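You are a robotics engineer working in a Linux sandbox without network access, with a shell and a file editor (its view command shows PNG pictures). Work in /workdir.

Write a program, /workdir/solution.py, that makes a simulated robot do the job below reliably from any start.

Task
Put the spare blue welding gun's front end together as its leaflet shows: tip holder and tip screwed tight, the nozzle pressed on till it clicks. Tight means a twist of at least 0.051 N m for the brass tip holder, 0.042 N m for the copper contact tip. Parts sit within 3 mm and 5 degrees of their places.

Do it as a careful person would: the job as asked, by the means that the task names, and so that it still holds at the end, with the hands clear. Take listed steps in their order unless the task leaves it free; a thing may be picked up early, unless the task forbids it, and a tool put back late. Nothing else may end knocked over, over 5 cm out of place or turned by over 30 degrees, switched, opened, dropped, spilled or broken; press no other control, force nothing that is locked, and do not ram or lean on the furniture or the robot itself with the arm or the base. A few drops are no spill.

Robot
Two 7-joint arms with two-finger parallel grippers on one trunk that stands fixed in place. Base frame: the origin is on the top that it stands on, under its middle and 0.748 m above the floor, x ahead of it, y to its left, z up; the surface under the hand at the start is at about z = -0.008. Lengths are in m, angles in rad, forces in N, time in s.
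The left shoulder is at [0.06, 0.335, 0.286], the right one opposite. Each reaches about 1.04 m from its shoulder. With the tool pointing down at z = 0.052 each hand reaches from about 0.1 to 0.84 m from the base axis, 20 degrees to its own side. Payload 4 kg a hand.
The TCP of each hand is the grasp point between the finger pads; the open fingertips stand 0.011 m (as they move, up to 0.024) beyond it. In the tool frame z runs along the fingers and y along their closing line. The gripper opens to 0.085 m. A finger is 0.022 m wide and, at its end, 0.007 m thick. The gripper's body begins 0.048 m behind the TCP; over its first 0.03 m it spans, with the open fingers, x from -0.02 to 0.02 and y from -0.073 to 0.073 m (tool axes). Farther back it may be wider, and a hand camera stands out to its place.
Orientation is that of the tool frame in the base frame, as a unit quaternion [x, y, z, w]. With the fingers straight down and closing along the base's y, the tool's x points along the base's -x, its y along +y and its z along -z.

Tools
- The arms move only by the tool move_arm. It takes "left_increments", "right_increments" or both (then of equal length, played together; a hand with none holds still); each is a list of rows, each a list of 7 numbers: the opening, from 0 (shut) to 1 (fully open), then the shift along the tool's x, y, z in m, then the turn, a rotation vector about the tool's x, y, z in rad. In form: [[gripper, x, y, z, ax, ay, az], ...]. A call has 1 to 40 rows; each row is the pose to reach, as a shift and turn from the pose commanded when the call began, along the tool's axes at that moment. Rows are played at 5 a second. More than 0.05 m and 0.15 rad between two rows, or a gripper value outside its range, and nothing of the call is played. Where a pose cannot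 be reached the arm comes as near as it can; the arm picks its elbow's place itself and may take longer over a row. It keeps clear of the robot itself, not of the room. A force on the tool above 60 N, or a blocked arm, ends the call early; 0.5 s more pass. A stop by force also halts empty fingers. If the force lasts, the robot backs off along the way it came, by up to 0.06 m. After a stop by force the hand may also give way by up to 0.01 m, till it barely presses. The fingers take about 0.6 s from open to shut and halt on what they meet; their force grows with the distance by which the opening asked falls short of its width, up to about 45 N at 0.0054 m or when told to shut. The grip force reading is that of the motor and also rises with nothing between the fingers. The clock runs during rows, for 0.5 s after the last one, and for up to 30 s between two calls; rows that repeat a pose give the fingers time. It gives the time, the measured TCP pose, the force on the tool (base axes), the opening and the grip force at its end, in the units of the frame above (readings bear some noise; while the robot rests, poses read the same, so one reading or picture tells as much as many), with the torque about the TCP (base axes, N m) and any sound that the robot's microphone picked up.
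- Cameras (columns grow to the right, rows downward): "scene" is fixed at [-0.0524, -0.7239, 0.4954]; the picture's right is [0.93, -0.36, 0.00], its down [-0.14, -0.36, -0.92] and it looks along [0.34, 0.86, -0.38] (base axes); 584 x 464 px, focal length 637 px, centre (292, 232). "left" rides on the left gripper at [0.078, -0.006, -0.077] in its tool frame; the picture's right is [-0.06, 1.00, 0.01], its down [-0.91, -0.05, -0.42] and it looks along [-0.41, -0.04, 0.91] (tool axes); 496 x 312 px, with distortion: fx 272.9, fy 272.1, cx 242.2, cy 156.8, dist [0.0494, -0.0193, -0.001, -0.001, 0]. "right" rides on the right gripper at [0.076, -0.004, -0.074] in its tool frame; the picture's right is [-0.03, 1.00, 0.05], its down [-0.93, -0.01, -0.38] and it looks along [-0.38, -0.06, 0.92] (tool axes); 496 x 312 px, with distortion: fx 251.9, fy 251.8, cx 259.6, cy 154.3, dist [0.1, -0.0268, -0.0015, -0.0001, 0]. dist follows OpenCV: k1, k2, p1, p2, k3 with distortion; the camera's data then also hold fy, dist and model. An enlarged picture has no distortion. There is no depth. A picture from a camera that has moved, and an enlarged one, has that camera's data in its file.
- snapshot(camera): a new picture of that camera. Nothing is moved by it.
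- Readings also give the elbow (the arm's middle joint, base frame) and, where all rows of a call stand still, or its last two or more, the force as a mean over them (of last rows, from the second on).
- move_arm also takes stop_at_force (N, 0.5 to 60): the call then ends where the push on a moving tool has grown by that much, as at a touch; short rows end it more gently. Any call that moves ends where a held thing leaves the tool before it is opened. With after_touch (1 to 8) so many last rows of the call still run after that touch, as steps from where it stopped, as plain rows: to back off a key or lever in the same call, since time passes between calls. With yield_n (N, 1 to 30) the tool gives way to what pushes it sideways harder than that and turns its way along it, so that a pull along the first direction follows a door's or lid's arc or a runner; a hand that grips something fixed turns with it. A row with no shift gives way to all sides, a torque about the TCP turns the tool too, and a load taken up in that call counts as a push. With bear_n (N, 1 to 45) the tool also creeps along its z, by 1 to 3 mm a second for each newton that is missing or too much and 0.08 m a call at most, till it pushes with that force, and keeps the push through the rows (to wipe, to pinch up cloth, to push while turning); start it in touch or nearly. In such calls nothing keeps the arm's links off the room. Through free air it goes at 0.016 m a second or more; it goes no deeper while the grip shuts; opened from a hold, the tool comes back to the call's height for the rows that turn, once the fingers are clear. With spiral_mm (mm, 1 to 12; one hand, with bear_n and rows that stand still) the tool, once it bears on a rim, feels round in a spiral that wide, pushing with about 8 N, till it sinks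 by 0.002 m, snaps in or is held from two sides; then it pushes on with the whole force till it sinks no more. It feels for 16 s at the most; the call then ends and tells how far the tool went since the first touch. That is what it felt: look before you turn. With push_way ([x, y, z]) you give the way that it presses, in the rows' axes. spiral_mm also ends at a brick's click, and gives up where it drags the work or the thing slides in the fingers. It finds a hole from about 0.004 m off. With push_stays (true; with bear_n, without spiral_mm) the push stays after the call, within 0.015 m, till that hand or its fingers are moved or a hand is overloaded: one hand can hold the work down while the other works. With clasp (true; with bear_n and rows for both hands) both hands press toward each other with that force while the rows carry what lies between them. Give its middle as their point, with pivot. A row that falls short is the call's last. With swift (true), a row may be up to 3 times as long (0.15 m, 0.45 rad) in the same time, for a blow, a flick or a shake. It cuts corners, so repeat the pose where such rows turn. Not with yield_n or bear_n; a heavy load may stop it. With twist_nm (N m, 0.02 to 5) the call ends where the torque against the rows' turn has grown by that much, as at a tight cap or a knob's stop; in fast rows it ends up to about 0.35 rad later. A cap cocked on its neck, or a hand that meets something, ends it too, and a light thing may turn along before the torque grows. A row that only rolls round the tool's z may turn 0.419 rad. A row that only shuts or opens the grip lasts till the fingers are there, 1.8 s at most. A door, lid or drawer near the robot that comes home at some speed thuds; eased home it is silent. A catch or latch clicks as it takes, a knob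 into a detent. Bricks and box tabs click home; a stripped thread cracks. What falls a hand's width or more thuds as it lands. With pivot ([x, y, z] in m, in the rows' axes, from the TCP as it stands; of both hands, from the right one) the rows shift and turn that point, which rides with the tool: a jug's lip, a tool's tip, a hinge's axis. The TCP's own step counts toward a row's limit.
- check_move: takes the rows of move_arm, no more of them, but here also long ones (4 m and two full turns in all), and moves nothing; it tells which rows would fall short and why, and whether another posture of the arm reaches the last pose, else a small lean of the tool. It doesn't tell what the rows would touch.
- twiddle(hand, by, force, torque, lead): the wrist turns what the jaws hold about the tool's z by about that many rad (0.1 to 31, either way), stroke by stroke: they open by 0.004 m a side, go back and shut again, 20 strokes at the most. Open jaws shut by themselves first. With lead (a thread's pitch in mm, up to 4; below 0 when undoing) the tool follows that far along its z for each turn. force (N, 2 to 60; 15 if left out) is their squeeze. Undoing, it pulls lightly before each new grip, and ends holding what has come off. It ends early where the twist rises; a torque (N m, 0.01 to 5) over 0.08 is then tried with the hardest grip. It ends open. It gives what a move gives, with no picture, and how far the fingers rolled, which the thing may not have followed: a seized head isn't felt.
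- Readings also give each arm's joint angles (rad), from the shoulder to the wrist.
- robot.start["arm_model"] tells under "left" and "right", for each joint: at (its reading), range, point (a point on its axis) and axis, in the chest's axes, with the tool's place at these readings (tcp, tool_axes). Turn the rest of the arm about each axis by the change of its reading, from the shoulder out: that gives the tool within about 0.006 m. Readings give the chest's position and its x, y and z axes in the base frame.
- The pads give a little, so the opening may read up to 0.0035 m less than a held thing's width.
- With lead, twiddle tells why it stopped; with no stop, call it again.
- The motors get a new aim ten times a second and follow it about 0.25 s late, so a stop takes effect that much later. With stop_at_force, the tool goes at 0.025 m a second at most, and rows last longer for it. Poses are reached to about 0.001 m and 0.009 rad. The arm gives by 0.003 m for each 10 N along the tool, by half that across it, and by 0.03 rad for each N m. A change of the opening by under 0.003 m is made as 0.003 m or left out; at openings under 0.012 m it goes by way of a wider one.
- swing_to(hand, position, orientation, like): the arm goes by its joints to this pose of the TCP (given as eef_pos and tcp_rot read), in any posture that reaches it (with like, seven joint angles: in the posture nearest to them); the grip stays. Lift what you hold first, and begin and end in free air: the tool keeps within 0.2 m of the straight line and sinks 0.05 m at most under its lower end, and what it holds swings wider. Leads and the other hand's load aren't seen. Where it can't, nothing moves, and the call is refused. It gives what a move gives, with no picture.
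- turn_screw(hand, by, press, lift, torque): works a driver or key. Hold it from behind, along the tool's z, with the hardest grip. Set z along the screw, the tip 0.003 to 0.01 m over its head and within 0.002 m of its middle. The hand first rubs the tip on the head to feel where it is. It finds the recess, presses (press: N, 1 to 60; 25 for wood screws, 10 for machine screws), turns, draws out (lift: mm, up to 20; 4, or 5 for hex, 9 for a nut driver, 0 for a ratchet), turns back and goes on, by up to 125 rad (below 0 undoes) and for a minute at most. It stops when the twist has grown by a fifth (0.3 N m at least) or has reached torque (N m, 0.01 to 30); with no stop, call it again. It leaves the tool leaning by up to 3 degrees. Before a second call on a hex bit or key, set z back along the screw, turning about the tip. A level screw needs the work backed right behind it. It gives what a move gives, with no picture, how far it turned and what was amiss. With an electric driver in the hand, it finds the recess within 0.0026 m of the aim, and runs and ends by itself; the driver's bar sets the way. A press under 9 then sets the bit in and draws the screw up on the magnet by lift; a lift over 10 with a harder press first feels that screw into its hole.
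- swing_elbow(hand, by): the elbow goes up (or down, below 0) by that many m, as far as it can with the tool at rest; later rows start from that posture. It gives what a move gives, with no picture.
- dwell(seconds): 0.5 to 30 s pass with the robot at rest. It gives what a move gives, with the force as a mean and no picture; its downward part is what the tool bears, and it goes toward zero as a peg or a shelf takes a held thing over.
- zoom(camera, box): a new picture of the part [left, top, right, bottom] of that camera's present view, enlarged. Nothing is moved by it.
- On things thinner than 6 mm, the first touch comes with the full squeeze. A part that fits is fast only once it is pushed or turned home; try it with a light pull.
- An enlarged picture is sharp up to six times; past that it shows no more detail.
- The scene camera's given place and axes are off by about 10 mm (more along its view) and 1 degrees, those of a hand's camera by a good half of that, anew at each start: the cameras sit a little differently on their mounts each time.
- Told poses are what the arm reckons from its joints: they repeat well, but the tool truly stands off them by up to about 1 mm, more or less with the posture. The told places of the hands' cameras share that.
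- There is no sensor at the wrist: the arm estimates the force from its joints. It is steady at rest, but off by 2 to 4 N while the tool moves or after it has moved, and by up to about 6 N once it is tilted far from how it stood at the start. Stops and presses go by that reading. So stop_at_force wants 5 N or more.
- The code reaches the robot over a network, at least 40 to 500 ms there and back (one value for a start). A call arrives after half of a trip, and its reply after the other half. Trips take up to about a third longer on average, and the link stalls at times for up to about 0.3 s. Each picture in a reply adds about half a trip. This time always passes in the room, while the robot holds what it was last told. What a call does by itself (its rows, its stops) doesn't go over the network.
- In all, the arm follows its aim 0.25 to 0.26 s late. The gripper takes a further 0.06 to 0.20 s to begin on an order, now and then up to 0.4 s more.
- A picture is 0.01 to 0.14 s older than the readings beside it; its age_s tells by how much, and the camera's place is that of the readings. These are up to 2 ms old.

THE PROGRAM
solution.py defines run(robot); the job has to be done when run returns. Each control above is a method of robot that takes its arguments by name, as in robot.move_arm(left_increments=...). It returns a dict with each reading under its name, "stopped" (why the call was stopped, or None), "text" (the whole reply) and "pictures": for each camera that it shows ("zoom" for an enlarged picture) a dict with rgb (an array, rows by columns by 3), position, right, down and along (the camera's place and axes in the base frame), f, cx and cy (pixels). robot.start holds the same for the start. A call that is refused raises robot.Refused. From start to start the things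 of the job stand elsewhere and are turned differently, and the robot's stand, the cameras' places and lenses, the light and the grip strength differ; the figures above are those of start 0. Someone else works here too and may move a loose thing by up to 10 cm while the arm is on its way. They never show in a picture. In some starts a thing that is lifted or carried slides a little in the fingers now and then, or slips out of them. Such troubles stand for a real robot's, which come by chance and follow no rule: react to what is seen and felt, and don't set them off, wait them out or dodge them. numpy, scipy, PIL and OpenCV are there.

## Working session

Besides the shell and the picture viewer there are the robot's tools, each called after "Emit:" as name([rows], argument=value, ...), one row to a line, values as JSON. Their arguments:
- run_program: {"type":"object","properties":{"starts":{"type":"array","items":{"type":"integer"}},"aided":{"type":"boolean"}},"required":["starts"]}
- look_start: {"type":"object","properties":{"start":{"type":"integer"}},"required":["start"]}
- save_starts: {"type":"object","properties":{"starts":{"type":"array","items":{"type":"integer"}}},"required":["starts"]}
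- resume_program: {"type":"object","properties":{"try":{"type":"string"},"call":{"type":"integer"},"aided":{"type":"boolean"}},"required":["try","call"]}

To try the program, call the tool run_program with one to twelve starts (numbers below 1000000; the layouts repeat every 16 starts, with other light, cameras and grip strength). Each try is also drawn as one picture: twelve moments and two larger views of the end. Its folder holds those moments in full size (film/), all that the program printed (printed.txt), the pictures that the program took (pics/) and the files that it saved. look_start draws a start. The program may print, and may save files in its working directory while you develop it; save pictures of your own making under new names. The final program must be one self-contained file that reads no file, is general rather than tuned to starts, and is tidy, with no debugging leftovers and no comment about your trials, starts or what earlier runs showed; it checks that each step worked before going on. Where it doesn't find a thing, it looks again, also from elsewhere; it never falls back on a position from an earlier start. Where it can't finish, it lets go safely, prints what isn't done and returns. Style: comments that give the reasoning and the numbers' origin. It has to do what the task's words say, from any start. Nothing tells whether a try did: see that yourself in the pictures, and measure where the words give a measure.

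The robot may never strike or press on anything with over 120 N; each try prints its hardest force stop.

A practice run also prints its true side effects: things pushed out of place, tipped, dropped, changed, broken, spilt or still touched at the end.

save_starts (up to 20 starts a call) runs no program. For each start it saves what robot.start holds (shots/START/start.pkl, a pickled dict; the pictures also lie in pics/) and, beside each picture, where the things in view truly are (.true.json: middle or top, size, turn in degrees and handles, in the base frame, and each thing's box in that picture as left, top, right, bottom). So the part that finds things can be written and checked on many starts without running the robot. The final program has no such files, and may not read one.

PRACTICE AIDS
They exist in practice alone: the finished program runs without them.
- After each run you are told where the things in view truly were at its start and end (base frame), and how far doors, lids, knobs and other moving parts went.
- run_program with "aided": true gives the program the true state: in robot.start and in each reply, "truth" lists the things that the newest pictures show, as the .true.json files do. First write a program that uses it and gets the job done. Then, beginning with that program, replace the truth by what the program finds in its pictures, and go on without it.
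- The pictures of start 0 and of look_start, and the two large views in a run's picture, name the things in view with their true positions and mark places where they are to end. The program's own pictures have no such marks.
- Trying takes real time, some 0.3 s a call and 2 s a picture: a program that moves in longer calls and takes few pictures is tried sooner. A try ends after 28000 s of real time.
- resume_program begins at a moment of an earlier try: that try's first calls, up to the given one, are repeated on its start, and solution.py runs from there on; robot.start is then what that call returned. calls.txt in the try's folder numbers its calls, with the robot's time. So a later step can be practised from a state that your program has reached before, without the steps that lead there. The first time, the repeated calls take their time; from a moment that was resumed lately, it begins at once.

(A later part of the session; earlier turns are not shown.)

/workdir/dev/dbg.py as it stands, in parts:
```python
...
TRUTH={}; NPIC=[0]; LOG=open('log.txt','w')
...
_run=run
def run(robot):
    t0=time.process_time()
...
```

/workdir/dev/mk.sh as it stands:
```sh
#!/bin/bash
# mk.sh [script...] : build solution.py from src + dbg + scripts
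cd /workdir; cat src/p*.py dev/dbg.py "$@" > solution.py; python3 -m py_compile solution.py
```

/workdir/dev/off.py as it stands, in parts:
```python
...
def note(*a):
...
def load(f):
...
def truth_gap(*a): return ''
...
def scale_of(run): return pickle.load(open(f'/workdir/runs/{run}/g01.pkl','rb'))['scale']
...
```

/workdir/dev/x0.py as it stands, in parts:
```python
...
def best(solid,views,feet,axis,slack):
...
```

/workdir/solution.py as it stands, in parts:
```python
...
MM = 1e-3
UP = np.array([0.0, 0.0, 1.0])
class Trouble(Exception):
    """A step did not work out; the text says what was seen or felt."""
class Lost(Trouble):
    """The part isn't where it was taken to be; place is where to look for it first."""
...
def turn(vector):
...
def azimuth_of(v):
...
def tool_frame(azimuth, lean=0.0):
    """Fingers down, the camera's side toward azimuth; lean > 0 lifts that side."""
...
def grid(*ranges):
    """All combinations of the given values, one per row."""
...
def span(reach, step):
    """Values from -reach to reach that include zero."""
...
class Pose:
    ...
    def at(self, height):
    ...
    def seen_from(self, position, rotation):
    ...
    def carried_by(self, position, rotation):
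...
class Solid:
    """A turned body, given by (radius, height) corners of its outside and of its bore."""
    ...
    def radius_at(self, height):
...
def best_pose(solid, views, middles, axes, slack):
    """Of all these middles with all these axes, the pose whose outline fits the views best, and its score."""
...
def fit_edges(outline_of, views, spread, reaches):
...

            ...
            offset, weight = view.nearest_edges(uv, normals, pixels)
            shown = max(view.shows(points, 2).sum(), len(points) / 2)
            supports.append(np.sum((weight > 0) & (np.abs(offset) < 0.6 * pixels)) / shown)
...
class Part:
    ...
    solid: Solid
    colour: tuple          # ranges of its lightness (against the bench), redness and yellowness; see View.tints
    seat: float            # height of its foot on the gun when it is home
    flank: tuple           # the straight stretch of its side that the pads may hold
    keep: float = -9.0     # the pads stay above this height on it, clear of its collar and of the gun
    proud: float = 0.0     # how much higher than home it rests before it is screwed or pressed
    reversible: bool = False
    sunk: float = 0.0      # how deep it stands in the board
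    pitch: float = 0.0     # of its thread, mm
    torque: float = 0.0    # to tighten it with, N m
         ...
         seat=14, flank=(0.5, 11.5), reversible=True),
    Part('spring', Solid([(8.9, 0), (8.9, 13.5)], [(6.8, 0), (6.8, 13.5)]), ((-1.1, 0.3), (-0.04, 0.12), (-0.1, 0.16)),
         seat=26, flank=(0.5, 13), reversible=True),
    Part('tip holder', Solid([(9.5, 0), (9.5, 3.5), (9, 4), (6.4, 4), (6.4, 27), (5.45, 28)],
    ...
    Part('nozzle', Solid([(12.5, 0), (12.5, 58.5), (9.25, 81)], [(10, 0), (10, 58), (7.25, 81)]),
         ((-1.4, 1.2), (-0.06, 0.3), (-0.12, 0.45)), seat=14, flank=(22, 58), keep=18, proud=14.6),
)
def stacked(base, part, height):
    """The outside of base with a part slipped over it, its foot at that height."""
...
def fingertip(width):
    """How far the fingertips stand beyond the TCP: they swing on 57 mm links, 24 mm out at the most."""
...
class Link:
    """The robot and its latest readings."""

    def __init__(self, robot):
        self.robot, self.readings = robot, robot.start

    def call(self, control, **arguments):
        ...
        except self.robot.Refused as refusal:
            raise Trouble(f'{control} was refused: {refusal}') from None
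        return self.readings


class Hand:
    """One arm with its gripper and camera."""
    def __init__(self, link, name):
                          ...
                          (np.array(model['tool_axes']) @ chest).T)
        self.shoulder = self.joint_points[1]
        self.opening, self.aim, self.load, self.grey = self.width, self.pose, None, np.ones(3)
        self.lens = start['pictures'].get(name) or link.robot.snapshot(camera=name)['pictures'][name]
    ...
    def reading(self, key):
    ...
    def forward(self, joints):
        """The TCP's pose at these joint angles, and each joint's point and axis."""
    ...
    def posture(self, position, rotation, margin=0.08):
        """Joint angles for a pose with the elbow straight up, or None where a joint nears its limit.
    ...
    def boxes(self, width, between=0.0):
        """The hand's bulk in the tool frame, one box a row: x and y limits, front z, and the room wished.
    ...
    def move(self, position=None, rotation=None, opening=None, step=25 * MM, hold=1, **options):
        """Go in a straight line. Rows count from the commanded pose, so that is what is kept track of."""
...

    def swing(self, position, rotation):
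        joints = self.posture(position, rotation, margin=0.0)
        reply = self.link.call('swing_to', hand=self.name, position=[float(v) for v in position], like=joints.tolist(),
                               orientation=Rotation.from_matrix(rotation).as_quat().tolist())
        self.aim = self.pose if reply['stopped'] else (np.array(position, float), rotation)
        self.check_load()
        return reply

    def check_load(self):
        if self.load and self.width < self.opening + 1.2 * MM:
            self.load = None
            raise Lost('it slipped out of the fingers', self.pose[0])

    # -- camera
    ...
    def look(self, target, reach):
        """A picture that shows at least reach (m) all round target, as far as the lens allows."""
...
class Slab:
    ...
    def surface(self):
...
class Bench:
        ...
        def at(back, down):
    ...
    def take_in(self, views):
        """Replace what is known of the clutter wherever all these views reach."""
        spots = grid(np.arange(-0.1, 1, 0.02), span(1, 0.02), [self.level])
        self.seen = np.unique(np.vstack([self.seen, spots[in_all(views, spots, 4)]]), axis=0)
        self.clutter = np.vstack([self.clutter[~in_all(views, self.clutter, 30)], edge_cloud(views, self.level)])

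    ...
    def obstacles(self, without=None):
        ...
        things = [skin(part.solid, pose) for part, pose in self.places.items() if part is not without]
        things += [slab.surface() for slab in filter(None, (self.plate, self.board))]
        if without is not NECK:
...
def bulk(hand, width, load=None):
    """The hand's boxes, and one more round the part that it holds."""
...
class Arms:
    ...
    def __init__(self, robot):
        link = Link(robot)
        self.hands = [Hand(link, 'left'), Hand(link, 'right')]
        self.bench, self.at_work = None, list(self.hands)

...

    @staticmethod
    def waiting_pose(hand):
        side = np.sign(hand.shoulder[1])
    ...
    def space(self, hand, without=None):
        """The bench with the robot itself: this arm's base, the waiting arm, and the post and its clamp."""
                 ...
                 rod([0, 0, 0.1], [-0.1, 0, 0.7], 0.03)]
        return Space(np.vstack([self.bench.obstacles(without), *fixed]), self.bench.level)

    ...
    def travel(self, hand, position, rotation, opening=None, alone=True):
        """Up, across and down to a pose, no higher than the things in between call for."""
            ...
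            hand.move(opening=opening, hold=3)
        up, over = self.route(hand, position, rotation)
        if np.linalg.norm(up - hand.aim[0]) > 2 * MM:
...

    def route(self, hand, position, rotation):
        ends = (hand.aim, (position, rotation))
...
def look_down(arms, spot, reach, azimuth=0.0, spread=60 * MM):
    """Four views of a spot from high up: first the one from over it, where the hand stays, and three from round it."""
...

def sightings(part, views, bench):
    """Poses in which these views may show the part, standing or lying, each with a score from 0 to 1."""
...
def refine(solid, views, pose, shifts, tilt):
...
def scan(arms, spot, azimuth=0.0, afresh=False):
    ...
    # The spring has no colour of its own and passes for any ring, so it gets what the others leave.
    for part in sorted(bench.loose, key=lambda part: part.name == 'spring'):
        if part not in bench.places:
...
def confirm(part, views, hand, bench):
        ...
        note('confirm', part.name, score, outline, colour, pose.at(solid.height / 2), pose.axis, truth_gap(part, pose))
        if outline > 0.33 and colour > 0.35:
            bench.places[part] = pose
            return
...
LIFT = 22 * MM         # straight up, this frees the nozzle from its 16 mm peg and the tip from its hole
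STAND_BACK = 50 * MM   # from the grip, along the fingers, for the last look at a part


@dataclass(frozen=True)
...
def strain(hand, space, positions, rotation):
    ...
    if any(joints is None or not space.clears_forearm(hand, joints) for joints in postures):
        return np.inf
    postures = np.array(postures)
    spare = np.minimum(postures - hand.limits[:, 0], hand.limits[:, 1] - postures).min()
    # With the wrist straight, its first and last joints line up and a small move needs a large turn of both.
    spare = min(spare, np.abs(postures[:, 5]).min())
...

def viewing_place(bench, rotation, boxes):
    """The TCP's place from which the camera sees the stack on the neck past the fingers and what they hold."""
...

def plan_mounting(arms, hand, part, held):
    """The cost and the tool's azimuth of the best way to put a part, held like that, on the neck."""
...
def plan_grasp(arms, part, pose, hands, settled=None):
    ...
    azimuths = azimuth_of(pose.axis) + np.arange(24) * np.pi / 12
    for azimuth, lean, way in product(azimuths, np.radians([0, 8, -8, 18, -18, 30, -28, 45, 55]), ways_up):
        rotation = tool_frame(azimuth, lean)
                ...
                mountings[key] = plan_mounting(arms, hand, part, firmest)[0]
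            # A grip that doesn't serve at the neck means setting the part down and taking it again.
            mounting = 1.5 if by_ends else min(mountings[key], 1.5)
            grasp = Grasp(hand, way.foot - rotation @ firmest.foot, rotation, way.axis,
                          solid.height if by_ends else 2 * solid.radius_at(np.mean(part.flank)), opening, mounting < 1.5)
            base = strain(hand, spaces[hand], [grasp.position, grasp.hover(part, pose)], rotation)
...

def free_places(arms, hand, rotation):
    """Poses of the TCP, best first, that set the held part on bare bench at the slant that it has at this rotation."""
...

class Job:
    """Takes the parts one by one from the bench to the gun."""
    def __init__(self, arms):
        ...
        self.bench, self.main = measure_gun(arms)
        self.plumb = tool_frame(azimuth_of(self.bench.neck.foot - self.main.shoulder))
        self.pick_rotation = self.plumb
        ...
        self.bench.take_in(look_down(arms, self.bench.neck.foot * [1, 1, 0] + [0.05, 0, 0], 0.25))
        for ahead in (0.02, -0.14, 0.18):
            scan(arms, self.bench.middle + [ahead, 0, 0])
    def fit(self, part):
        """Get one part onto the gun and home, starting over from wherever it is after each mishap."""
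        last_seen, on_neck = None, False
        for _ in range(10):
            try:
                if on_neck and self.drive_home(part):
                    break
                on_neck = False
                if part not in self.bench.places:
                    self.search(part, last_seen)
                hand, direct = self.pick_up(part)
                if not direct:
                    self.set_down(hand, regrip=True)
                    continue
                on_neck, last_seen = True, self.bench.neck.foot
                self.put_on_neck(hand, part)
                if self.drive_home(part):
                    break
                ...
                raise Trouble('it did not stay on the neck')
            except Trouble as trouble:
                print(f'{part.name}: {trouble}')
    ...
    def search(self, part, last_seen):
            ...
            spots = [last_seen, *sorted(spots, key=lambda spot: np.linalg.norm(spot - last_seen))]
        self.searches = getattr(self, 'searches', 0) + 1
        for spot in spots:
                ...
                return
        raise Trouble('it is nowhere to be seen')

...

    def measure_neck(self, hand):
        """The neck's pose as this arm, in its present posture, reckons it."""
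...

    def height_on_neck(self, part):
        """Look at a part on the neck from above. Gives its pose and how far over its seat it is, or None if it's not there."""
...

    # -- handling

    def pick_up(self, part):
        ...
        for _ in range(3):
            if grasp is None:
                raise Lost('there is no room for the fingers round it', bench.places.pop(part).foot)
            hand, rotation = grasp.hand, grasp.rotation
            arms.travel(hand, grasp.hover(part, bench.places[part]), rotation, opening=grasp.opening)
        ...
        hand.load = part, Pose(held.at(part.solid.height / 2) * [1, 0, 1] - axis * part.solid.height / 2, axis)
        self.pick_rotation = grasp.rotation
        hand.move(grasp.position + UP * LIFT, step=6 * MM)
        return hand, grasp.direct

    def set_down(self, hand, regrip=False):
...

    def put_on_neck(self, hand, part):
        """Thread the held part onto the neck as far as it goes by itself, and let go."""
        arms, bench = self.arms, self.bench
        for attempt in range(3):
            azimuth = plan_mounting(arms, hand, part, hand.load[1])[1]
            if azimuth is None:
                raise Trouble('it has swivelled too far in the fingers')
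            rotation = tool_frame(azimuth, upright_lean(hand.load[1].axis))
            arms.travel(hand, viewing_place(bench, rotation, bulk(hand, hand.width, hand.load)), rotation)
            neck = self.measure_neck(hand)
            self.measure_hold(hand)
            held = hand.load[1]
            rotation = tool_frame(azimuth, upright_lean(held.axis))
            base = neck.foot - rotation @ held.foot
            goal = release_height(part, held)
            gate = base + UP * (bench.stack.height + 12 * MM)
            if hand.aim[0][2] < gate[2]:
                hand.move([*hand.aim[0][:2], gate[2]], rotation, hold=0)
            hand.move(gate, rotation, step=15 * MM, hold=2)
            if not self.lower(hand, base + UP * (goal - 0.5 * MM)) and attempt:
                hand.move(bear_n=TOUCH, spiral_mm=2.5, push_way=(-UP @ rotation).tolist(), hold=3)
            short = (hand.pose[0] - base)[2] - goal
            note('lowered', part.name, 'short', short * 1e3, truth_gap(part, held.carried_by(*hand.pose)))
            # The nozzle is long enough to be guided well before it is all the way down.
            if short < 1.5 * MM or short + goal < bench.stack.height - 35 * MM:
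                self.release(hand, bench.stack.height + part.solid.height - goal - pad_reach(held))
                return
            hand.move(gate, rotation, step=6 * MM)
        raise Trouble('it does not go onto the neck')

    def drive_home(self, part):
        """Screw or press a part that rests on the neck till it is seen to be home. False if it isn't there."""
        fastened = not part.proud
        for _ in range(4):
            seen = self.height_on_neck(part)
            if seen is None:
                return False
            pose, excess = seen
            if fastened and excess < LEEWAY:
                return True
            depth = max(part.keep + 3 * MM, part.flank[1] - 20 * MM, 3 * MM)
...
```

View /workdir/tmp/a.png

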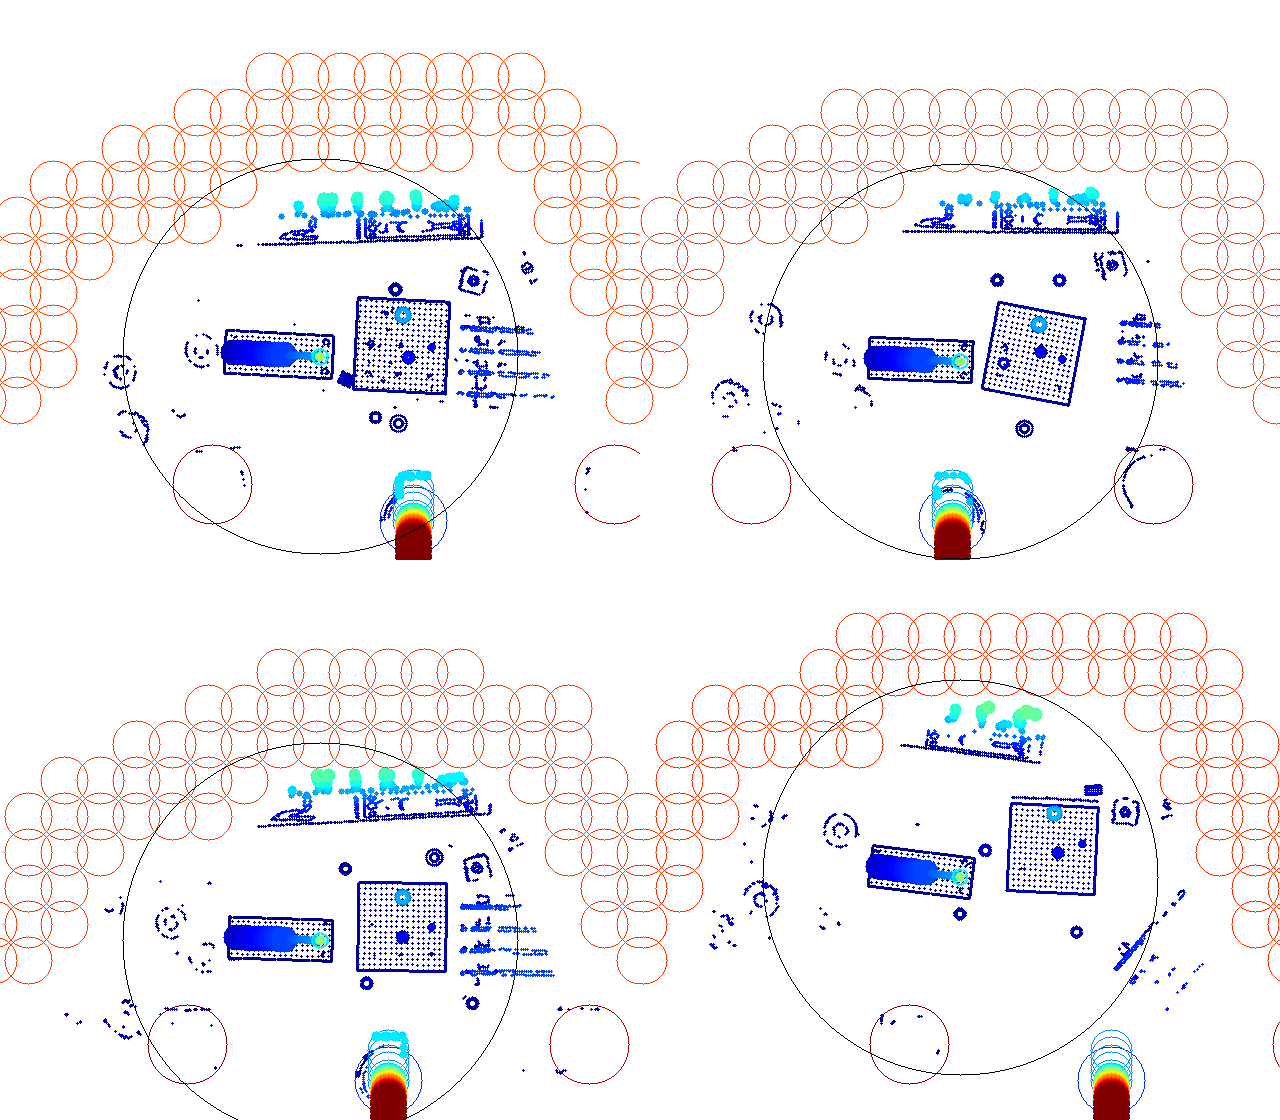

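```bash
cd /workdir && cat >> dev/off.py <<'E'
def confirms(run):
    n=None
    for l in open(f'/workdir/runs/{run}/log.txt'):
        m=re.search(r'confirm<scan v(\d+)',l)
        if m: n=int(m.group(1))
        if '# confirm' in l:
            name=re.search(r'confirm ([a-z ]+) ',l).group(1); a=[np.array(x.split(),float) for x in re.findall(r'\[([^\]]*)\]',l)]
            nums=[float(x) for x in l.split(name)[1].split('[')[0].split()]
            yield name,n,nums,a[0],unit(a[1]),(np.linalg.norm(a[2]) if len(a)>2 else -1)
E
cat > tmp/t25.py <<'E'
exec(open('dev/off.py').read())
for run in ['023_start50']+['024_start%d'%s for s in (54,57,58,62,63,49,56)]:
    S=KIT[2].scaled(scale_of(run)).solid
    for name,n,nums,mid,ax,gap in confirms(run):
        if name!='spring': continue
        v=load(f'runs/{run}/v{n:03d}.pkl'); pose=Pose(mid-ax*S.height/2,ax)
        P=S.wall(pose); T=np.cross(ax,P-pose.foot)
        print(run[-2:],'T' if gap<8 else 'F','up' if ax[2]>.7 else 'ly',nums[1],'%.2f'%v.agreement(v.project(P),v.normals(P,unit(T)),.0006*v.pixels_per_metre(mid)).mean(),end=' | ')
E
python3 tmp/t25.py
```

```text
50 T up 0.5242 0.67 | 50 T up 0.5226 0.78 | 50 F ly 0.6906 0.03 | 50 T up 0.5337 0.77 | 54 F ly 0.2602 0.18 | 54 F ly 0.144 0.05 | 54 F ly 0.5014 0.04 | 54 F ly 0.6168 -0.10 | 54 F ly 0.4172 -0.14 | 54 F ly 0.6801 -0.10 | 54 F ly 0.6354 -0.12 | 54 F ly 0.6205 -0.17 | 54 F ly 0.6936 -0.07 | 54 F ly 0.4317 -0.04 | 54 F ly 0.696 -0.00 | 54 F ly 0.4567 -0.11 | 57 T up 0.4677 0.68 | 58 T up 0.4811 0.58 | 62 F ly 0.2835 0.19 | 62 T up 0.6489 0.95 | 63 F ly 0.2749 0.18 | 63 T up 0.595 0.88 | 49 T up 0.5601 0.57 | 56 T up 0.3792 0.59 | 
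```

```bash
cd /workdir && cp -r src tmp/src_v1 && cat > dev/ed.py <<'E'
def sub(f,a,b,n=1):
    f='/workdir/src/'+f; import glob; f=glob.glob(f+'*')[0]; s=open(f).read()
    assert s.count(a)>=1,(f,a[:60]); assert n==0 or s.count(a)==n,(f,a[:60],s.count(a))
    open(f,'w').write(s.replace(a,b))
def between(f,a,b,new):
    """replace from a up to (not incl.) b"""
    import glob; f=glob.glob('/workdir/src/'+f+'*')[0]; s=open(f).read()
    i=s.index(a); j=s.index(b,i+1) if b else len(s)
    open(f,'w').write(s[:i]+new+s[j:])
E
python3 - <<'E'
exec(open('dev/ed.py').read())
sub('p1',"len(points) / 2)","len(points) / 5)")
sub('p2',"""    reversible: bool = False
""","""    reversible: bool = False
    coiled: bool = False
""")
sub('p2',"""seat=26, flank=(0.5, 13), reversible=True),""","""seat=26, flank=(0.5, 12.5), reversible=True, coiled=True),""")
sub('p2',"Solid([(8.9, 0), (8.9, 13.5)], [(6.8, 0), (6.8, 13.5)])","Solid([(8.7, 0), (8.7, 13)], [(6.8, 0), (6.8, 13)])")
sub('p3','''    """The robot and its latest readings."""

    def __init__(self, robot):
        self.robot, self.readings = robot, robot.start
''','''    """The robot, its latest readings, and the sounds that it has picked up."""

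    def __init__(self, robot):
        self.robot, self.readings, self.sounds = robot, robot.start, ''
''')
sub('p3','''from None
        return self.readings''','''from None
        self.sounds += str(self.readings.get('heard') or '')
        return self.readings''')
sub('p3',"""        self.shoulder = self.joint_points[1]
""","""        self.shoulder, self.denied = self.joint_points[1], []    # denied: poses that the arm failed to get to
""")
between('p3',"    def swing(self","    def check_load",'''    def swing(self, position, rotation):
        """Go by the joints, in stages short enough for the tool to keep near a straight line in each."""
        first, last = self.reading('joint angles'), self.posture(position, rotation, margin=0.0)
        stages = np.linspace(first, last, int(np.abs(last - first)[:6].max() / 0.9) + 2)[1:]
        for joints, (place, axes) in zip(stages, [*(self.forward(joints)[:2] for joints in stages[:-1]), (position, rotation)]):
            reply = self.link.call('swing_to', hand=self.name, position=place.tolist(), like=joints.tolist(),
                                   orientation=Rotation.from_matrix(axes).as_quat().tolist())
            self.aim = self.pose if reply['stopped'] else (place, axes)
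            self.check_load()
            if np.linalg.norm(self.pose[0] - place) > 10 * MM:
                raise Trouble('the arm was stopped on its way')

''')
sub('p4','''        link = Link(robot)
        self.hands = [Hand(link, 'left'), Hand(link, 'right')]
''','''        self.link = Link(robot)
        self.hands = [Hand(self.link, 'left'), Hand(self.link, 'right')]
''')
between('p4',"        up, over = self.route(hand","    def route(",'''        hand.denied.append((position, rotation))
        try:
            up, over = self.route(hand, position, rotation)
            if np.linalg.norm(up - hand.aim[0]) > 2 * MM:
                hand.move(up, hold=0)
            hand.swing(over, rotation)
            if np.linalg.norm(position - over) > 0.1 * MM:
                hand.move(position)
        except Lost:
            hand.denied.pop()
            raise
        if np.linalg.norm(hand.pose[0] - position) > 5 * MM:
            raise Trouble('the arm fell short of its goal')
        hand.denied.pop()

''')
sub('p4',"things += [slab.surface() for slab","things += [slab.surface() - UP * GRAZE for slab")
sub('p4',"*fixed]), self.bench.level)","*fixed]), self.bench.level - GRAZE)")
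sub('p4','''the bench

def balls''','''the bench
GRAZE = 1 * MM    # floors count as this much lower, since a fingertip may well brush them


def balls''')
sub('p6','''        if outline > 0.33 and colour > 0.35:
''','''        # The spring's slanting ends blur its outline, and any grey block has its colour; its coils give it away.
        if colour > 0.35 and (outline > 0.25 and coils(solid, close, pose) > 0.3 if part.coiled else outline > 0.33):
''')
sub('p6','''def sightings(''','''def coils(solid, view, pose):
    """How much of the solid's wall is covered with edges that run round its axis."""
    points = solid.wall(pose)
    normals = view.normals(points, unit(np.cross(pose.axis, points - pose.foot)))
    return view.agreement(view.project(points), normals, 0.6 * MM * view.pixels_per_metre(pose.foot)).mean()


def sightings(''')
sub('p6',"key=lambda part: part.name == 'spring'","key=lambda part: part.coiled")
sub('p7','''        return np.inf
    postures =''','''        return np.inf
    if any(np.linalg.norm(positions[-1] - place) < 0.04 and np.abs(rotation - axes).max() < 0.15 for place, axes in hand.denied):
        return np.inf
    postures =''')
sub('p7',"np.radians([0, 8, -8, 18, -18, 30, -28, 45, 55])","np.radians([0, 8, -8, 18, -18, 28, -28, 38, 50])")
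sub('p7',"mounting = 1.5 if by_ends else min(mountings[key], 1.5)","mounting = DETOUR if by_ends else min(mountings[key], DETOUR)")
sub('p7',"mounting < 1.5","mounting < DETOUR")
sub('p7',"""            # A grip that doesn't serve at the neck means setting the part down and taking it again.
""","")
sub('p7',"""for the last look at a part
""","""for the last look at a part
DETOUR = 3.0           # the cost of a grip that doesn't serve at the neck, so that the part must be taken twice
""")
between('p7',"def viewing_place","def plan_mounting",'''def viewing_place(neck, stack, rotation, front):
    """The TCP's place from which the camera sees a stack past the hand, which reaches that far beyond the TCP."""
    depth = front + abs(rotation[2, 2]) * stack.height / 2 + stack.radius + 20 * MM
    return neck.at(stack.height / 2) - rotation @ [(5 + 20 * max(rotation[2, 0], 0)) * MM, 0, depth]


''')
sub('p7',"viewing_place(bench, rotation, boxes)","viewing_place(bench.neck, bench.stack, rotation, boxes[-1, 4])")
sub('p7','''def free_places''','''def plan_overhead(arms, height):
    """The hand and the upright rotation that suit work on the neck up to that height best."""
    neck, options = arms.bench.neck, []
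    for hand in arms.hands:
        rotation = tool_frame(azimuth_of(neck.foot - hand.shoulder))
        cost = strain(hand, arms.space(hand), [neck.at(height - 0.04), neck.at(height)], rotation)
        options.append((cost + 0.5 * (hand not in arms.at_work), hand, rotation))
    return min(options, key=lambda option: option[0])[1:]


def free_places''')

between('p8',"        self.plumb = tool_frame","        for ahead in (0.02",'''        self.pick_rotation, self.first_sight, self.searches = None, None, 0
        # Wide looks for tall things to either side, then three closer ones for the parts.
        for aside in (0.15, -0.15):
            self.bench.take_in(look_down(arms, self.bench.neck.foot * [1, 1, 0] + [0.12, aside, 0], 0.25))
''')
between('p8',"        last_seen, on_neck = None","            except Trouble",'''        last_seen, on_neck = None, False
        for _ in range(12):
            try:
                if on_neck and part not in self.bench.places and self.drive_home(part):
                    break
                on_neck = False
                if part not in self.bench.places:
                    self.search(part, last_seen)
                hand, direct = self.pick_up(part)
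                if direct:
                    on_neck, last_seen = True, self.bench.neck.foot
                    self.put_on_neck(hand, part)
                else:
                    self.set_down(hand, regrip=True)
''')
sub('p8',"self.searches = getattr(self, 'searches', 0) + 1","self.searches += 1")
sub('p8',"""        raise Trouble('it is nowhere to be seen')""","""        bench.mistaken[part].clear()
        raise Trouble('it is nowhere to be seen')""")
sub('p4','''reach."""
        spots =''','''reach."""
        if not views:
            return
        spots =''')
between('p8','''    @staticmethod
    def measure_hold''',"    def measure_neck",'''    def measure_hold(self, hand):
        """See whether the held part has slid or swivelled between the pads, and keep how it sits now.

        Only the change since the first sight counts, so that what the outline has wrong drops out.
        """
        part, held = hand.load
        middle = part.solid.height / 2
        sight, score, unmoved = sight_hold(hand, self.first_sight, 12 * MM, 0.3)
        shift = (sight.at(middle) - self.first_sight.at(middle)) * [1, 0, 1]
        swivel = np.arcsin(np.cross(self.first_sight.axis, sight.axis)[1])
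        note('hold', part.name, unmoved, score, shift * 1e3, swivel, 'down', -UP @ hand.pose[1], hold_gap(hand))
        if unmoved < 0.65 * score:
            axis = turn([0, swivel * (abs(swivel) > 0.06 and not part.coiled), 0]) @ held.axis
            hand.load, self.first_sight = (part, Pose(held.at(middle) + shift - axis * middle, axis)), sight
            note('slid', hold_gap(hand))

''')
sub('p8','''class Job:''','''def sight_hold(hand, near, slide, swivel):
    """Look at the held part, searching that far round a pose in the tool frame.

    Gives the pose that suits the picture best, its score, and the score right by the pose given.
    """
    solid, (position, rotation) = hand.load[0].solid, hand.pose
    pose = near.carried_by(position, rotation)
    middle, closing = pose.at(solid.height / 2), rotation[:, 1]
    view = hand.look(middle, 16 * MM + solid.height / 2)
    along = unit((middle - view.position) @ rotation * [1, 0, 1]) @ rotation.T
    frame = np.array([np.cross(closing, along), closing, along])
    found, _ = best_pose(solid, [view], middle + grid(span(slide, 0.25 * MM), [0], span(slide, MM)) @ frame,
                         turn(span(swivel, 0.05)[:, None] * closing) @ pose.axis, 0.25 * MM)
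    fine = grid(span(0.4, 0.1), span(0.4, 0.2), span(1, 0.5)) * MM @ frame
    (found, score), (_, unmoved) = (best_pose(solid, [view], start.at(solid.height / 2) + fine,
                                              turn(span(0.03, 0.015)[:, None] * closing) @ start.axis, 0.15 * MM)
                                    for start in (found, pose))
    return found.seen_from(position, rotation), score, unmoved


class Job:''')
between('p8',"    def height_on_neck","    # -- handling",'''    def find_on_neck(self, hand, plumb, part):
        """Look at the neck from above. Gives the part's pose on it, or None if it isn't there."""
        neck, stack, solid = self.bench.neck, self.bench.stack, part.solid
        top = neck.at(stack.height + solid.height)
        # Leaning the tool brings the wrist nearer to the shoulder or farther off, where the reach calls for it.
        poses = [(top - rotation[:, 2] * 40 * MM, rotation)
                 for rotation in (tool_frame(azimuth_of(plumb[:, 0]), lean) for lean in (0, 0.2, -0.2, 0.4))]
        self.arms.travel(hand, *next((pose for pose in poses if hand.posture(*pose, 0.3) is not None), poses[0]))
        hand.move(opening=50 * MM)
        views = self.views_round(hand, neck.at(part.seat + solid.height / 2 + 5 * MM), 25 * MM + solid.height / 4)
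        rises = np.arange(-3, (stack.height - part.seat) / MM + 1)
        pose, score = refine(solid, views, Pose(neck.at(part.seat), UP), grid(span(1, 1), span(1, 1), rises) * MM, 0.05)
        bare, clad = (best_pose(whole, views, neck.at(whole.height / 2) + grid(*[span(1.6, 0.4)] * 3) * MM, [UP], 0.3 * MM)[1]
                      for whole in (stack, stacked(stack, part, (pose.foot - neck.foot)[2])))
        note('on neck', part.name, score, clad - bare, 'excess', ((pose.foot - neck.foot)[2] - part.seat) * 1e3, pose.axis, truth_gap(part, pose))
        # Some of the stack's own edges may pass for the part's, but then the whole fits worse with it than without.
        return pose if score + clad - bare > 0.18 else None

''')
sub('p8','''            if grasp is None:
                raise Lost(''','''            if grasp is None:
                bench.mistaken[part].append(bench.places[part].at(part.solid.height / 2))
                raise Lost(''')
sub('p8','''        self.pick_rotation = grasp.rotation
''','''        self.pick_rotation = grasp.rotation
        self.first_sight, score, _ = sight_hold(hand, hand.load[1], 3 * MM, 0.15)
        note('first', part.name, score, _, (self.first_sight.at(part.solid.height / 2) - hand.load[1].at(part.solid.height / 2)) * 1e3, np.cross(axis, self.first_sight.axis)[1], hold_gap(hand))
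''')
between('p8',"    def put_on_neck","def run(",'''    def put_on_neck(self, hand, part):
        """Thread the held part onto the neck as far as it goes by itself, and let go."""
        arms, bench = self.arms, self.bench
        for attempt in range(3):
            azimuth = plan_mounting(arms, hand, part, hand.load[1])[1]
            if azimuth is None:
                raise Trouble('in this grip it cannot be brought to the neck')
            rotation = tool_frame(azimuth, upright_lean(hand.load[1].axis))
            arms.travel(hand, viewing_place(bench.neck, bench.stack, rotation, bulk(hand, 0, hand.load)[-1, 4]), rotation)
            neck = self.measure_neck(hand)
            self.measure_hold(hand)
            held = hand.load[1]
            rotation = tool_frame(azimuth, upright_lean(held.axis))
            base = neck.foot - rotation @ held.foot
            goal, gate = release_height(part, held), base + UP * (bench.stack.height + 10 * MM)
            if hand.aim[0][2] < gate[2]:
                hand.move([*hand.aim[0][:2], gate[2]], rotation, hold=0)
            hand.move(gate, rotation, step=15 * MM, hold=2)
            arms.link.sounds = ''
            self.lower(hand, base + UP * (goal - 0.5 * MM))
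            # A thread has to be met. Any other part can't fall off once the neck is well inside it.
            enough = goal + 2 * MM if part.pitch else bench.stack.height - max(8 * MM, 0.45 * part.solid.height)
            if attempt and (hand.pose[0] - base)[2] > enough:
                hand.move(bear_n=TOUCH, spiral_mm=2.5, push_way=(-UP @ rotation).tolist(), hold=3)
            note('lowered', part.name, 'short', ((hand.pose[0] - base)[2] - goal) * 1e3, truth_gap(part, held.carried_by(*hand.pose)))
            if (hand.pose[0] - base)[2] <= enough:
                # Let go of, the nozzle would lean; so it is pressed on at once, if it is held from above.
                if part.clicks and rotation[2, 2] < -0.95:
                    self.press(hand)
                self.release(hand, bench.stack.height + part.solid.height - part.seat - pad_reach(held))
                return
            hand.move(gate, rotation, step=6 * MM)
        raise Trouble('it does not go onto the neck')

    def drive_home(self, part):
        """Screw or press a part that rests on the neck till it is seen to be home. False if it isn't there."""
        neck, height, tight = self.bench.neck, part.solid.height, False
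        width = 2 * part.solid.radius_at(np.mean(part.flank))
        for _ in range(4):
            hand, plumb = plan_overhead(self.arms, part.seat + part.proud + height + 35 * MM)
            pose = self.find_on_neck(hand, plumb, part)
            if pose is None:
                return False
            rest = (pose.foot - neck.foot)[2]
            if rest < part.seat + LEEWAY and (tight if part.pitch else self.clicked() or not part.clicks):
                return True
            if pose.axis[2] < 0.999 and not part.pitch:
                # Pads that close along its lean set it straight.
                swivel = (azimuth_of(pose.axis) - azimuth_of(plumb[:, 0])) % np.pi - np.pi / 2
                plumb = turn(UP * swivel) @ plumb
            hand.move(pose.foot + UP * (height + 32 * MM), plumb, opening=width + 2 * CLEARANCE + 0.2 * height, hold=4)
            depth = max(part.keep + 3 * MM, part.flank[1] - 20 * MM, 3 * MM)
            if not self.lower(hand, pose.foot + UP * (depth + fingertip(width))):
                raise Trouble('the fingers do not get round it on the neck')
            if part.pitch:
                tight = self.screw(hand, part)
            elif part.clicks:
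                self.press(hand)
            else:
                hand.move(opening=width - SQUEEZE, hold=5)
                self.lower(hand, hand.aim[0] - UP * (rest - part.seat))
            self.release(hand, height + 10 * MM)
        raise Trouble('it does not go home')

    @staticmethod
    def screw(hand, part):
        """Turn the part between the fingers. Tells whether the twist rose as it does when a thread is tight."""
        for _ in range(3):
            reply = hand.link.call('twiddle', hand=hand.name, by=31, lead=part.pitch, torque=part.torque)
            hand.aim, hand.opening = hand.pose, hand.width
            if reply['stopped']:
                return 'twist' in reply['stopped'] or 'too hard' in reply['stopped']
        return False

    def press(self, hand):
        """Push the nozzle down harder and harder till it clicks. If the pads slide on it, the palm takes over."""
        hand.move(opening=0.0, hold=5)
        down = (-UP @ hand.aim[1]).tolist()
        for force in (20, 32, 45):
            hand.move(bear_n=force, push_way=down, hold=12)
            if self.clicked():
                return
        # A fit may take 42 N, and the arm's estimate may be 6 N over the truth.
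        hand.move(hand.aim[0] - UP * 30 * MM, step=1 * MM, stop_at_force=52)

    def clicked(self):
        return 'snap' in self.arms.link.sounds or 'click' in self.arms.link.sounds


''')
sub('p2',"""    coiled: bool = False
""","""    coiled: bool = False
    clicks: bool = False
""")
sub('p2',"proud=14.6)","proud=14.6, clicks=True)")
E
cat >> dev/dbg.py <<'E'
def hold_gap(hand):
    part,held=hand.load; t=TRUTH.get(part.name.split()[-1])
    return '' if t is None else f"toolgap {((held.at(part.solid.height/2)-(t['centre']-hand.pose[0])@hand.pose[1])*1e3).round(1)} tilt {t['tilt']}"
E
echo "def hold_gap(*a): return ''" >> dev/off.py; dev/mk.sh; python3 -m pyflakes solution.py 2>/dev/null | head
```

```text
(no output)
```

Emit:
run_program(starts=[48,52,53,59,49,51], aided=true)

```text
start 48: the program ran to its end; ended at 1152 s after 593 calls; force stops 0; side effects: none; picture: runs/025_start48/film.png
truly, at the start (base frame, m): black heat shield middle [0.387, -0.037, 0.013], turned 73.0 degrees; red insulator middle [0.224, -0.095, -0.002], turned 117.0 degrees; nozzle spring middle [0.193, -0.014, -0.001], turned 146.0 degrees; white gas diffuser middle [0.433, -0.125, 0.002], turned -10.0 degrees; brass tip holder middle [0.303, -0.12, 0.014], turned 37.0 degrees; copper contact tip middle [0.327, -0.152, 0.014], turned -84.0 degrees; gas nozzle middle [0.372, -0.098, 0.046], turned 149.0 degrees; welding gun leaflet middle [0.586, 0.111, 0.135], turned -83.0 degrees; long steel rib middle [0.376, -0.325, 0.024], turned -84.0 degrees; long steel rib middle [0.341, -0.329, 0.024], turned -84.0 degrees; long steel rib middle [0.305, -0.333, 0.024], turned -84.0 degrees; long steel rib middle [0.269, -0.337, 0.024], turned -84.0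 degrees; black leg insert middle [0.472, -0.185, 0.002], turned -117.0 degrees; black leg insert middle [0.511, -0.266, 0.002], turned -54.0 degrees; hand guard middle [0.313, 0.289, -0.002], turned -85.0 degrees; black leg insert middle [0.461, -0.343, 0.002], turned -83.0 degrees
truly, at the end (base frame, m): black heat shield middle [0.279, 0.034, 0.112], turned 92.0 degrees; red insulator middle [0.279, 0.034, 0.125], turned 84.0 degrees; nozzle spring middle [0.193, -0.014, -0.001], turned 146.0 degrees; white gas diffuser middle [0.432, -0.127, 0.002], turned -9.0 degrees; brass tip holder middle [0.303, -0.12, 0.014], turned 37.0 degrees; copper contact tip middle [0.327, -0.152, 0.014], turned -84.0 degrees; gas nozzle middle [0.372, -0.098, 0.046], turned 149.0 degrees; rusty dumbbell disc middle [0.219, 0.597, 0.008], turned -129.0 degrees; slotted steel plate middle [0.349, -0.621, -0.005], turned -82.0 degrees; dumbbell grip middle [0.269, 0.43, 0.048], turned -44.0 degrees; dumbbell leaflet middle [0.527, 0.611, 0.135], turned -84.0 degrees
heat shield: in place
insulator: in place
spring: the fingers did not close on it
spring: the fingers did not close on it
spring: the fingers did not close on it
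spring: the fingers did not close on it
spring: the fingers did not close on it
spring: the fingers did not close on it
spring: the fingers did not close on it
spring: the fingers did not close on it
spring: the fingers did not close on it
spring: the fingers did not close on it
spring: the fingers did not close on it
spring: the fingers did not close on it
Stopped: the spring could not be fitted. Not done: spring, tip holder, diffuser, contact tip, nozzle.
cpu 218 pics 192

start 52: the program ran to its end; ended at 1357 s after 851 calls; force stops 0; side effects: none; picture: runs/025_start52/film.png
truly, at the start (base frame, m): black heat shield middle [0.121, -0.01, 0.005], turned -160.0 degrees; red insulator middle [0.141, 0.055, 0.004], turned -94.0 degrees; nozzle spring middle [0.346, 0.014, 0.018], turned -98.0 degrees; white gas diffuser middle [0.1, -0.089, 0.008], turned 90.0 degrees; brass tip holder middle [0.294, -0.027, 0.019], turned 88.0 degrees; copper contact tip middle [0.327, -0.086, 0.02], turned -65.0 degrees; gas nozzle middle [0.36, -0.043, 0.051], turned 122.0 degrees; welding gun leaflet middle [0.543, -0.005, 0.138], turned -93.0 degrees; black leg insert middle [0.338, -0.168, 0.007], turned -103.0 degrees; black leg insert middle [0.375, -0.277, 0.007], turned -71.0 degrees; gun parts board middle [0.306, -0.041, 0.013], turned -65.0 degrees; black leg insert middle [0.386, -0.346, 0.007], turned -66.0 degrees; hand guard middle [0.262, 0.31, 0.003], turned -93.0 degrees; long steel rib middle [0.247, -0.318, 0.026], turned -89.0 degrees; thick brass washer middle [0.193, 0.274, 0.002], turned -93.0 degrees; long steel rib middle [0.215, -0.319, 0.026], turned -89.0 degrees
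truly, at the end (base frame, m): black heat shield middle [0.232, 0.058, 0.118], turned -82.0 degrees; red insulator middle [0.232, 0.058, 0.131], turned 167.0 degrees; nozzle spring middle [0.232, 0.058, 0.143], turned -123.0 degrees; white gas diffuser middle [0.1, -0.089, 0.008], turned 90.0 degrees; brass tip holder middle [0.246, 0.079, 0.01], turned -10.0 degrees; copper contact tip middle [0.329, -0.083, 0.02], turned -64.0 degrees; gas nozzle middle [0.361, -0.039, 0.051], turned 123.0 degrees; slotted steel plate middle [0.229, -0.611, 0.001], turned -92.0 degrees; welding table leaflet middle [0.511, -0.613, 0.138], turned -93.0 degrees
heat shield: in place
insulator: in place
spring: in place
tip holder: it slipped out of the fingers
tip holder: there is no room for the fingers round it
tip holder: it is nowhere to be seen
tip holder: there is no room for the fingers round it
tip holder: there is no room for the fingers round it
tip holder: it is nowhere to be seen
tip holder: there is no room for the fingers round it
tip holder: there is no room for the fingers round it
tip holder: it is nowhere to be seen
tip holder: there is no room for the fingers round it
tip holder: there is no room for the fingers round it
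tip holder: it is nowhere to be seen
Stopped: the tip holder could not be fitted. Not done: tip holder, diffuser, contact tip, nozzle.
cpu 269 pics 372

start 53: the program ran to its end; ended at 1499 s after 855 calls; force stops 0; side effects: none; picture: runs/025_start53/film.png
truly, at the start (base frame, m): black heat shield middle [0.256, 0.236, -0.001], turned -76.0 degrees; red insulator middle [0.154, 0.238, -0.002], turned -42.0 degrees; nozzle spring middle [0.107, 0.036, -0.002], turned -113.0 degrees; white gas diffuser middle [0.345, 0.042, 0.002], turned 35.0 degrees; brass tip holder middle [0.236, 0.124, 0.013], turned 33.0 degrees; copper contact tip middle [0.235, 0.051, 0.014], turned -89.0 degrees; gas nozzle middle [0.285, 0.103, 0.047], turned 9.0 degrees; black leg insert middle [0.411, 0.012, 0.001], turned -33.0 degrees; black leg insert middle [0.42, -0.078, 0.001], turned -71.0 degrees; long steel rib middle [0.288, -0.127, 0.022], turned -86.0 degrees; long steel rib middle [0.254, -0.129, 0.022], turned -86.0 degrees; gun parts board middle [0.234, 0.102, 0.007], turned -89.0 degrees; black leg insert middle [0.427, -0.149, 0.001], turned -67.0 degrees; long steel rib middle [0.219, -0.132, 0.022], turned -86.0 degrees; long rib comb middle [0.237, -0.13, 0.004], turned -86.0 degrees; long steel rib middle [0.185, -0.134, 0.022], turned -86.0 degrees
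truly, at the end (base frame, m): black heat shield middle [0.204, 0.234, 0.115], turned -114.0 degrees; red insulator middle [0.154, 0.238, -0.002], turned -42.0 degrees; nozzle spring middle [0.107, 0.036, -0.002], turned -113.0 degrees; white gas diffuser middle [0.345, 0.042, 0.002], turned 35.0 degrees; brass tip holder middle [0.236, 0.124, 0.013], turned 33.0 degrees; copper contact tip middle [0.235, 0.051, 0.014], turned -89.0 degrees; gas nozzle middle [0.285, 0.103, 0.047], turned 9.0 degrees; dumbbell leaflet middle [0.463, 0.794, 0.124], turned -73.0 degrees; hand guard middle [0.223, 0.566, -0.003], turned -65.0 degrees
heat shield: in place
insulator: there is no room for the fingers round it
insulator: it is nowhere to be seen
insulator: there is no room for the fingers round it
insulator: it is nowhere to be seen
insulator: there is no room for the fingers round it
insulator: there is no room for the fingers round it
insulator: there is no room for the fingers round it
insulator: there is no room for the fingers round it
insulator: it is nowhere to be seen
insulator: there is no room for the fingers round it
insulator: it is nowhere to be seen
insulator: there is no room for the fingers round it
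Stopped: the insulator could not be fitted. Not done: insulator, spring, tip holder, diffuser, contact tip, nozzle.
cpu 306 pics 366

start 59: the program ran to its end; ended at 2092 s after 977 calls; force stops 0; side effects: none; picture: runs/025_start59/film.png
truly, at the start (base frame, m): black heat shield middle [0.233, -0.01, -0.002], turned -10.0 degrees; red insulator middle [0.23, 0.038, -0.003], turned -104.0 degrees; nozzle spring middle [0.377, -0.189, -0.002], turned -6.0 degrees; white gas diffuser middle [0.197, -0.174, 0.001], turned -104.0 degrees; brass tip holder middle [0.333, -0.114, 0.013], turned -127.0 degrees; copper contact tip middle [0.318, -0.134, 0.014], turned -94.0 degrees; gas nozzle middle [0.372, -0.085, 0.047], turned -128.0 degrees; long steel rib middle [0.339, -0.316, 0.022], turned -94.0 degrees; black leg insert middle [0.423, -0.215, 0.0], turned -94.0 degrees; black leg insert middle [0.418, -0.286, 0.0], turned -94.0 degrees; long steel rib middle [0.304, -0.313, 0.022], turned -94.0 degrees; long steel rib middle [0.269, -0.311, 0.022], turned -94.0 degrees; black leg insert middle [0.423, -0.367, 0.0], turned -93.0 degrees; long steel rib middle [0.233, -0.309, 0.022], turned -94.0 degrees; long rib comb middle [0.286, -0.312, 0.003], turned -94.0 degrees; gun parts board middle [0.321, -0.082, 0.006], turned -94.0 degrees
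truly, at the end (base frame, m): black heat shield middle [0.304, 0.052, 0.117], turned 62.0 degrees; nozzle spring middle [0.304, 0.052, 0.144], turned 22.0 degrees; white gas diffuser middle [0.304, 0.052, 0.166], turned -128.0 degrees; brass tip holder middle [0.304, 0.052, 0.166], turned -8.0 degrees; copper contact tip middle [0.304, 0.052, 0.189], turned 91.0 degrees; gas nozzle middle [0.305, 0.052, 0.166], turned -117.0 degrees; rusty dumbbell disc middle [0.275, 0.624, 0.006], turned -45.0 degrees; slotted steel plate middle [0.253, -0.601, -0.006], turned -99.0 degrees
heat shield: in place
insulator: in place
spring: there is no room for the fingers round it
spring: it is nowhere to be seen
spring: there is no room for the fingers round it
spring: there is no room for the fingers round it
spring: there is no room for the fingers round it
spring: it is no longer where it was seen
spring: in place
tip holder: there is no room for the fingers round it
tip holder: in place
diffuser: in place
contact tip: in place
nozzle: in place
cpu 425 pics 439

start 49: the program ran to its end; ended at 918 s after 424 calls; force stops 0; side effects: none; picture: runs/025_start49/film.png
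truly, at the start (base frame, m): black heat shield middle [0.16, 0.026, 0.0], turned 7.0 degrees; red insulator middle [0.383, 0.031, -0.001], turned -95.0 degrees; nozzle spring middle [0.171, 0.065, -0.001], turned -12.0 degrees; white gas diffuser middle [0.232, 0.114, 0.002], turned 157.0 degrees; brass tip holder middle [0.269, 0.009, 0.021], turned -94.0 degrees; copper contact tip middle [0.287, -0.03, 0.015], turned -93.0 degrees; gas nozzle middle [0.341, 0.019, 0.048], turned 82.0 degrees; welding gun leaflet middle [0.557, 0.095, 0.122], turned -88.0 degrees; black leg insert middle [0.397, -0.099, 0.002], turned -104.0 degrees; hand guard middle [0.281, 0.354, -0.001], turned -49.0 degrees; long steel rib middle [0.312, -0.212, 0.025], turned -93.0 degrees; gun parts board middle [0.29, 0.021, 0.008], turned -93.0 degrees; long steel rib middle [0.275, -0.21, 0.025], turned -93.0 degrees; black leg insert middle [0.419, -0.189, 0.002], turned -118.0 degrees; long steel rib middle [0.239, -0.208, 0.025], turned -93.0 degrees; long steel rib middle [0.203, -0.206, 0.025], turned -93.0 degrees
truly, at the end (base frame, m): black heat shield middle [0.272, 0.156, 0.117], turned 6.0 degrees; red insulator middle [0.272, 0.156, 0.13], turned -39.0 degrees; white gas diffuser middle [0.272, 0.157, 0.165], turned -64.0 degrees; brass tip holder middle [0.272, 0.156, 0.165], turned -18.0 degrees; copper contact tip middle [0.272, 0.156, 0.188], turned 27.0 degrees; gas nozzle middle [0.272, 0.156, 0.166], turned 105.0 degrees; dumbbell grip middle [0.325, 0.581, 0.046], turned -88.0 degrees; rusty dumbbell disc middle [0.269, 0.728, 0.007], turned -107.0 degrees
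heat shield: in place
insulator: the fingers did not close on it
insulator: in place
spring: in place
tip holder: in place
diffuser: in place
contact tip: in place
nozzle: in place
cpu 102 pics 137

start 51: the program ran to its end; ended at 1168 s after 438 calls; force stops 2, the hardest at 102 N; side effects: none; picture: runs/025_start51/film.png
truly, at the start (base frame, m): black heat shield middle [0.366, -0.359, 0.015], turned -103.0 degrees; red insulator middle [0.385, -0.199, -0.001], turned -134.0 degrees; nozzle spring middle [0.191, -0.359, 0.0], turned -120.0 degrees; white gas diffuser middle [0.332, -0.194, 0.002], turned -112.0 degrees; brass tip holder middle [0.317, -0.315, 0.022], turned 140.0 degrees; copper contact tip middle [0.309, -0.352, 0.016], turned -86.0 degrees; gas nozzle middle [0.358, -0.296, 0.05], turned 101.0 degrees; welding gun leaflet middle [0.579, -0.183, 0.133], turned -94.0 degrees; long steel rib middle [0.354, -0.529, 0.025], turned -86.0 degrees; long steel rib middle [0.318, -0.531, 0.025], turned -86.0 degrees; long steel rib middle [0.282, -0.534, 0.025], turned -86.0 degrees; black leg insert middle [0.428, -0.49, 0.003], turned -86.0 degrees; long steel rib middle [0.247, -0.536, 0.025], turned -86.0 degrees; hand guard middle [0.279, 0.058, -0.001], turned -40.0 degrees; black leg insert middle [0.433, -0.562, 0.003], turned -86.0 degrees; black leg insert middle [0.423, -0.418, 0.003], turned -86.0 degrees
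truly, at the end (base frame, m): black heat shield middle [0.272, -0.17, 0.121], turned -57.0 degrees; copper contact tip middle [0.272, -0.17, 0.195], turned -102.0 degrees; gas nozzle middle [0.272, -0.17, 0.172], turned 105.0 degrees; long steel rib middle [0.247, -0.536, 0.025], turned -86.0 degrees; long steel rib middle [0.282, -0.534, 0.025], turned -86.0 degrees; long steel rib middle [0.318, -0.531, 0.025], turned -86.0 degrees; long steel rib middle [0.354, -0.529, 0.025], turned -86.0 degrees; long rib comb middle [0.3, -0.532, 0.005], turned -86.0 degrees
heat shield: the arm was stopped on its way
heat shield: the arm was stopped on its way
heat shield: in place
insulator: in place
spring: in place
tip holder: in place
diffuser: swing_to was refused: it found no way there; nothing moved
diffuser: in place
contact tip: in place
nozzle: in place
cpu 162 pics 133
```

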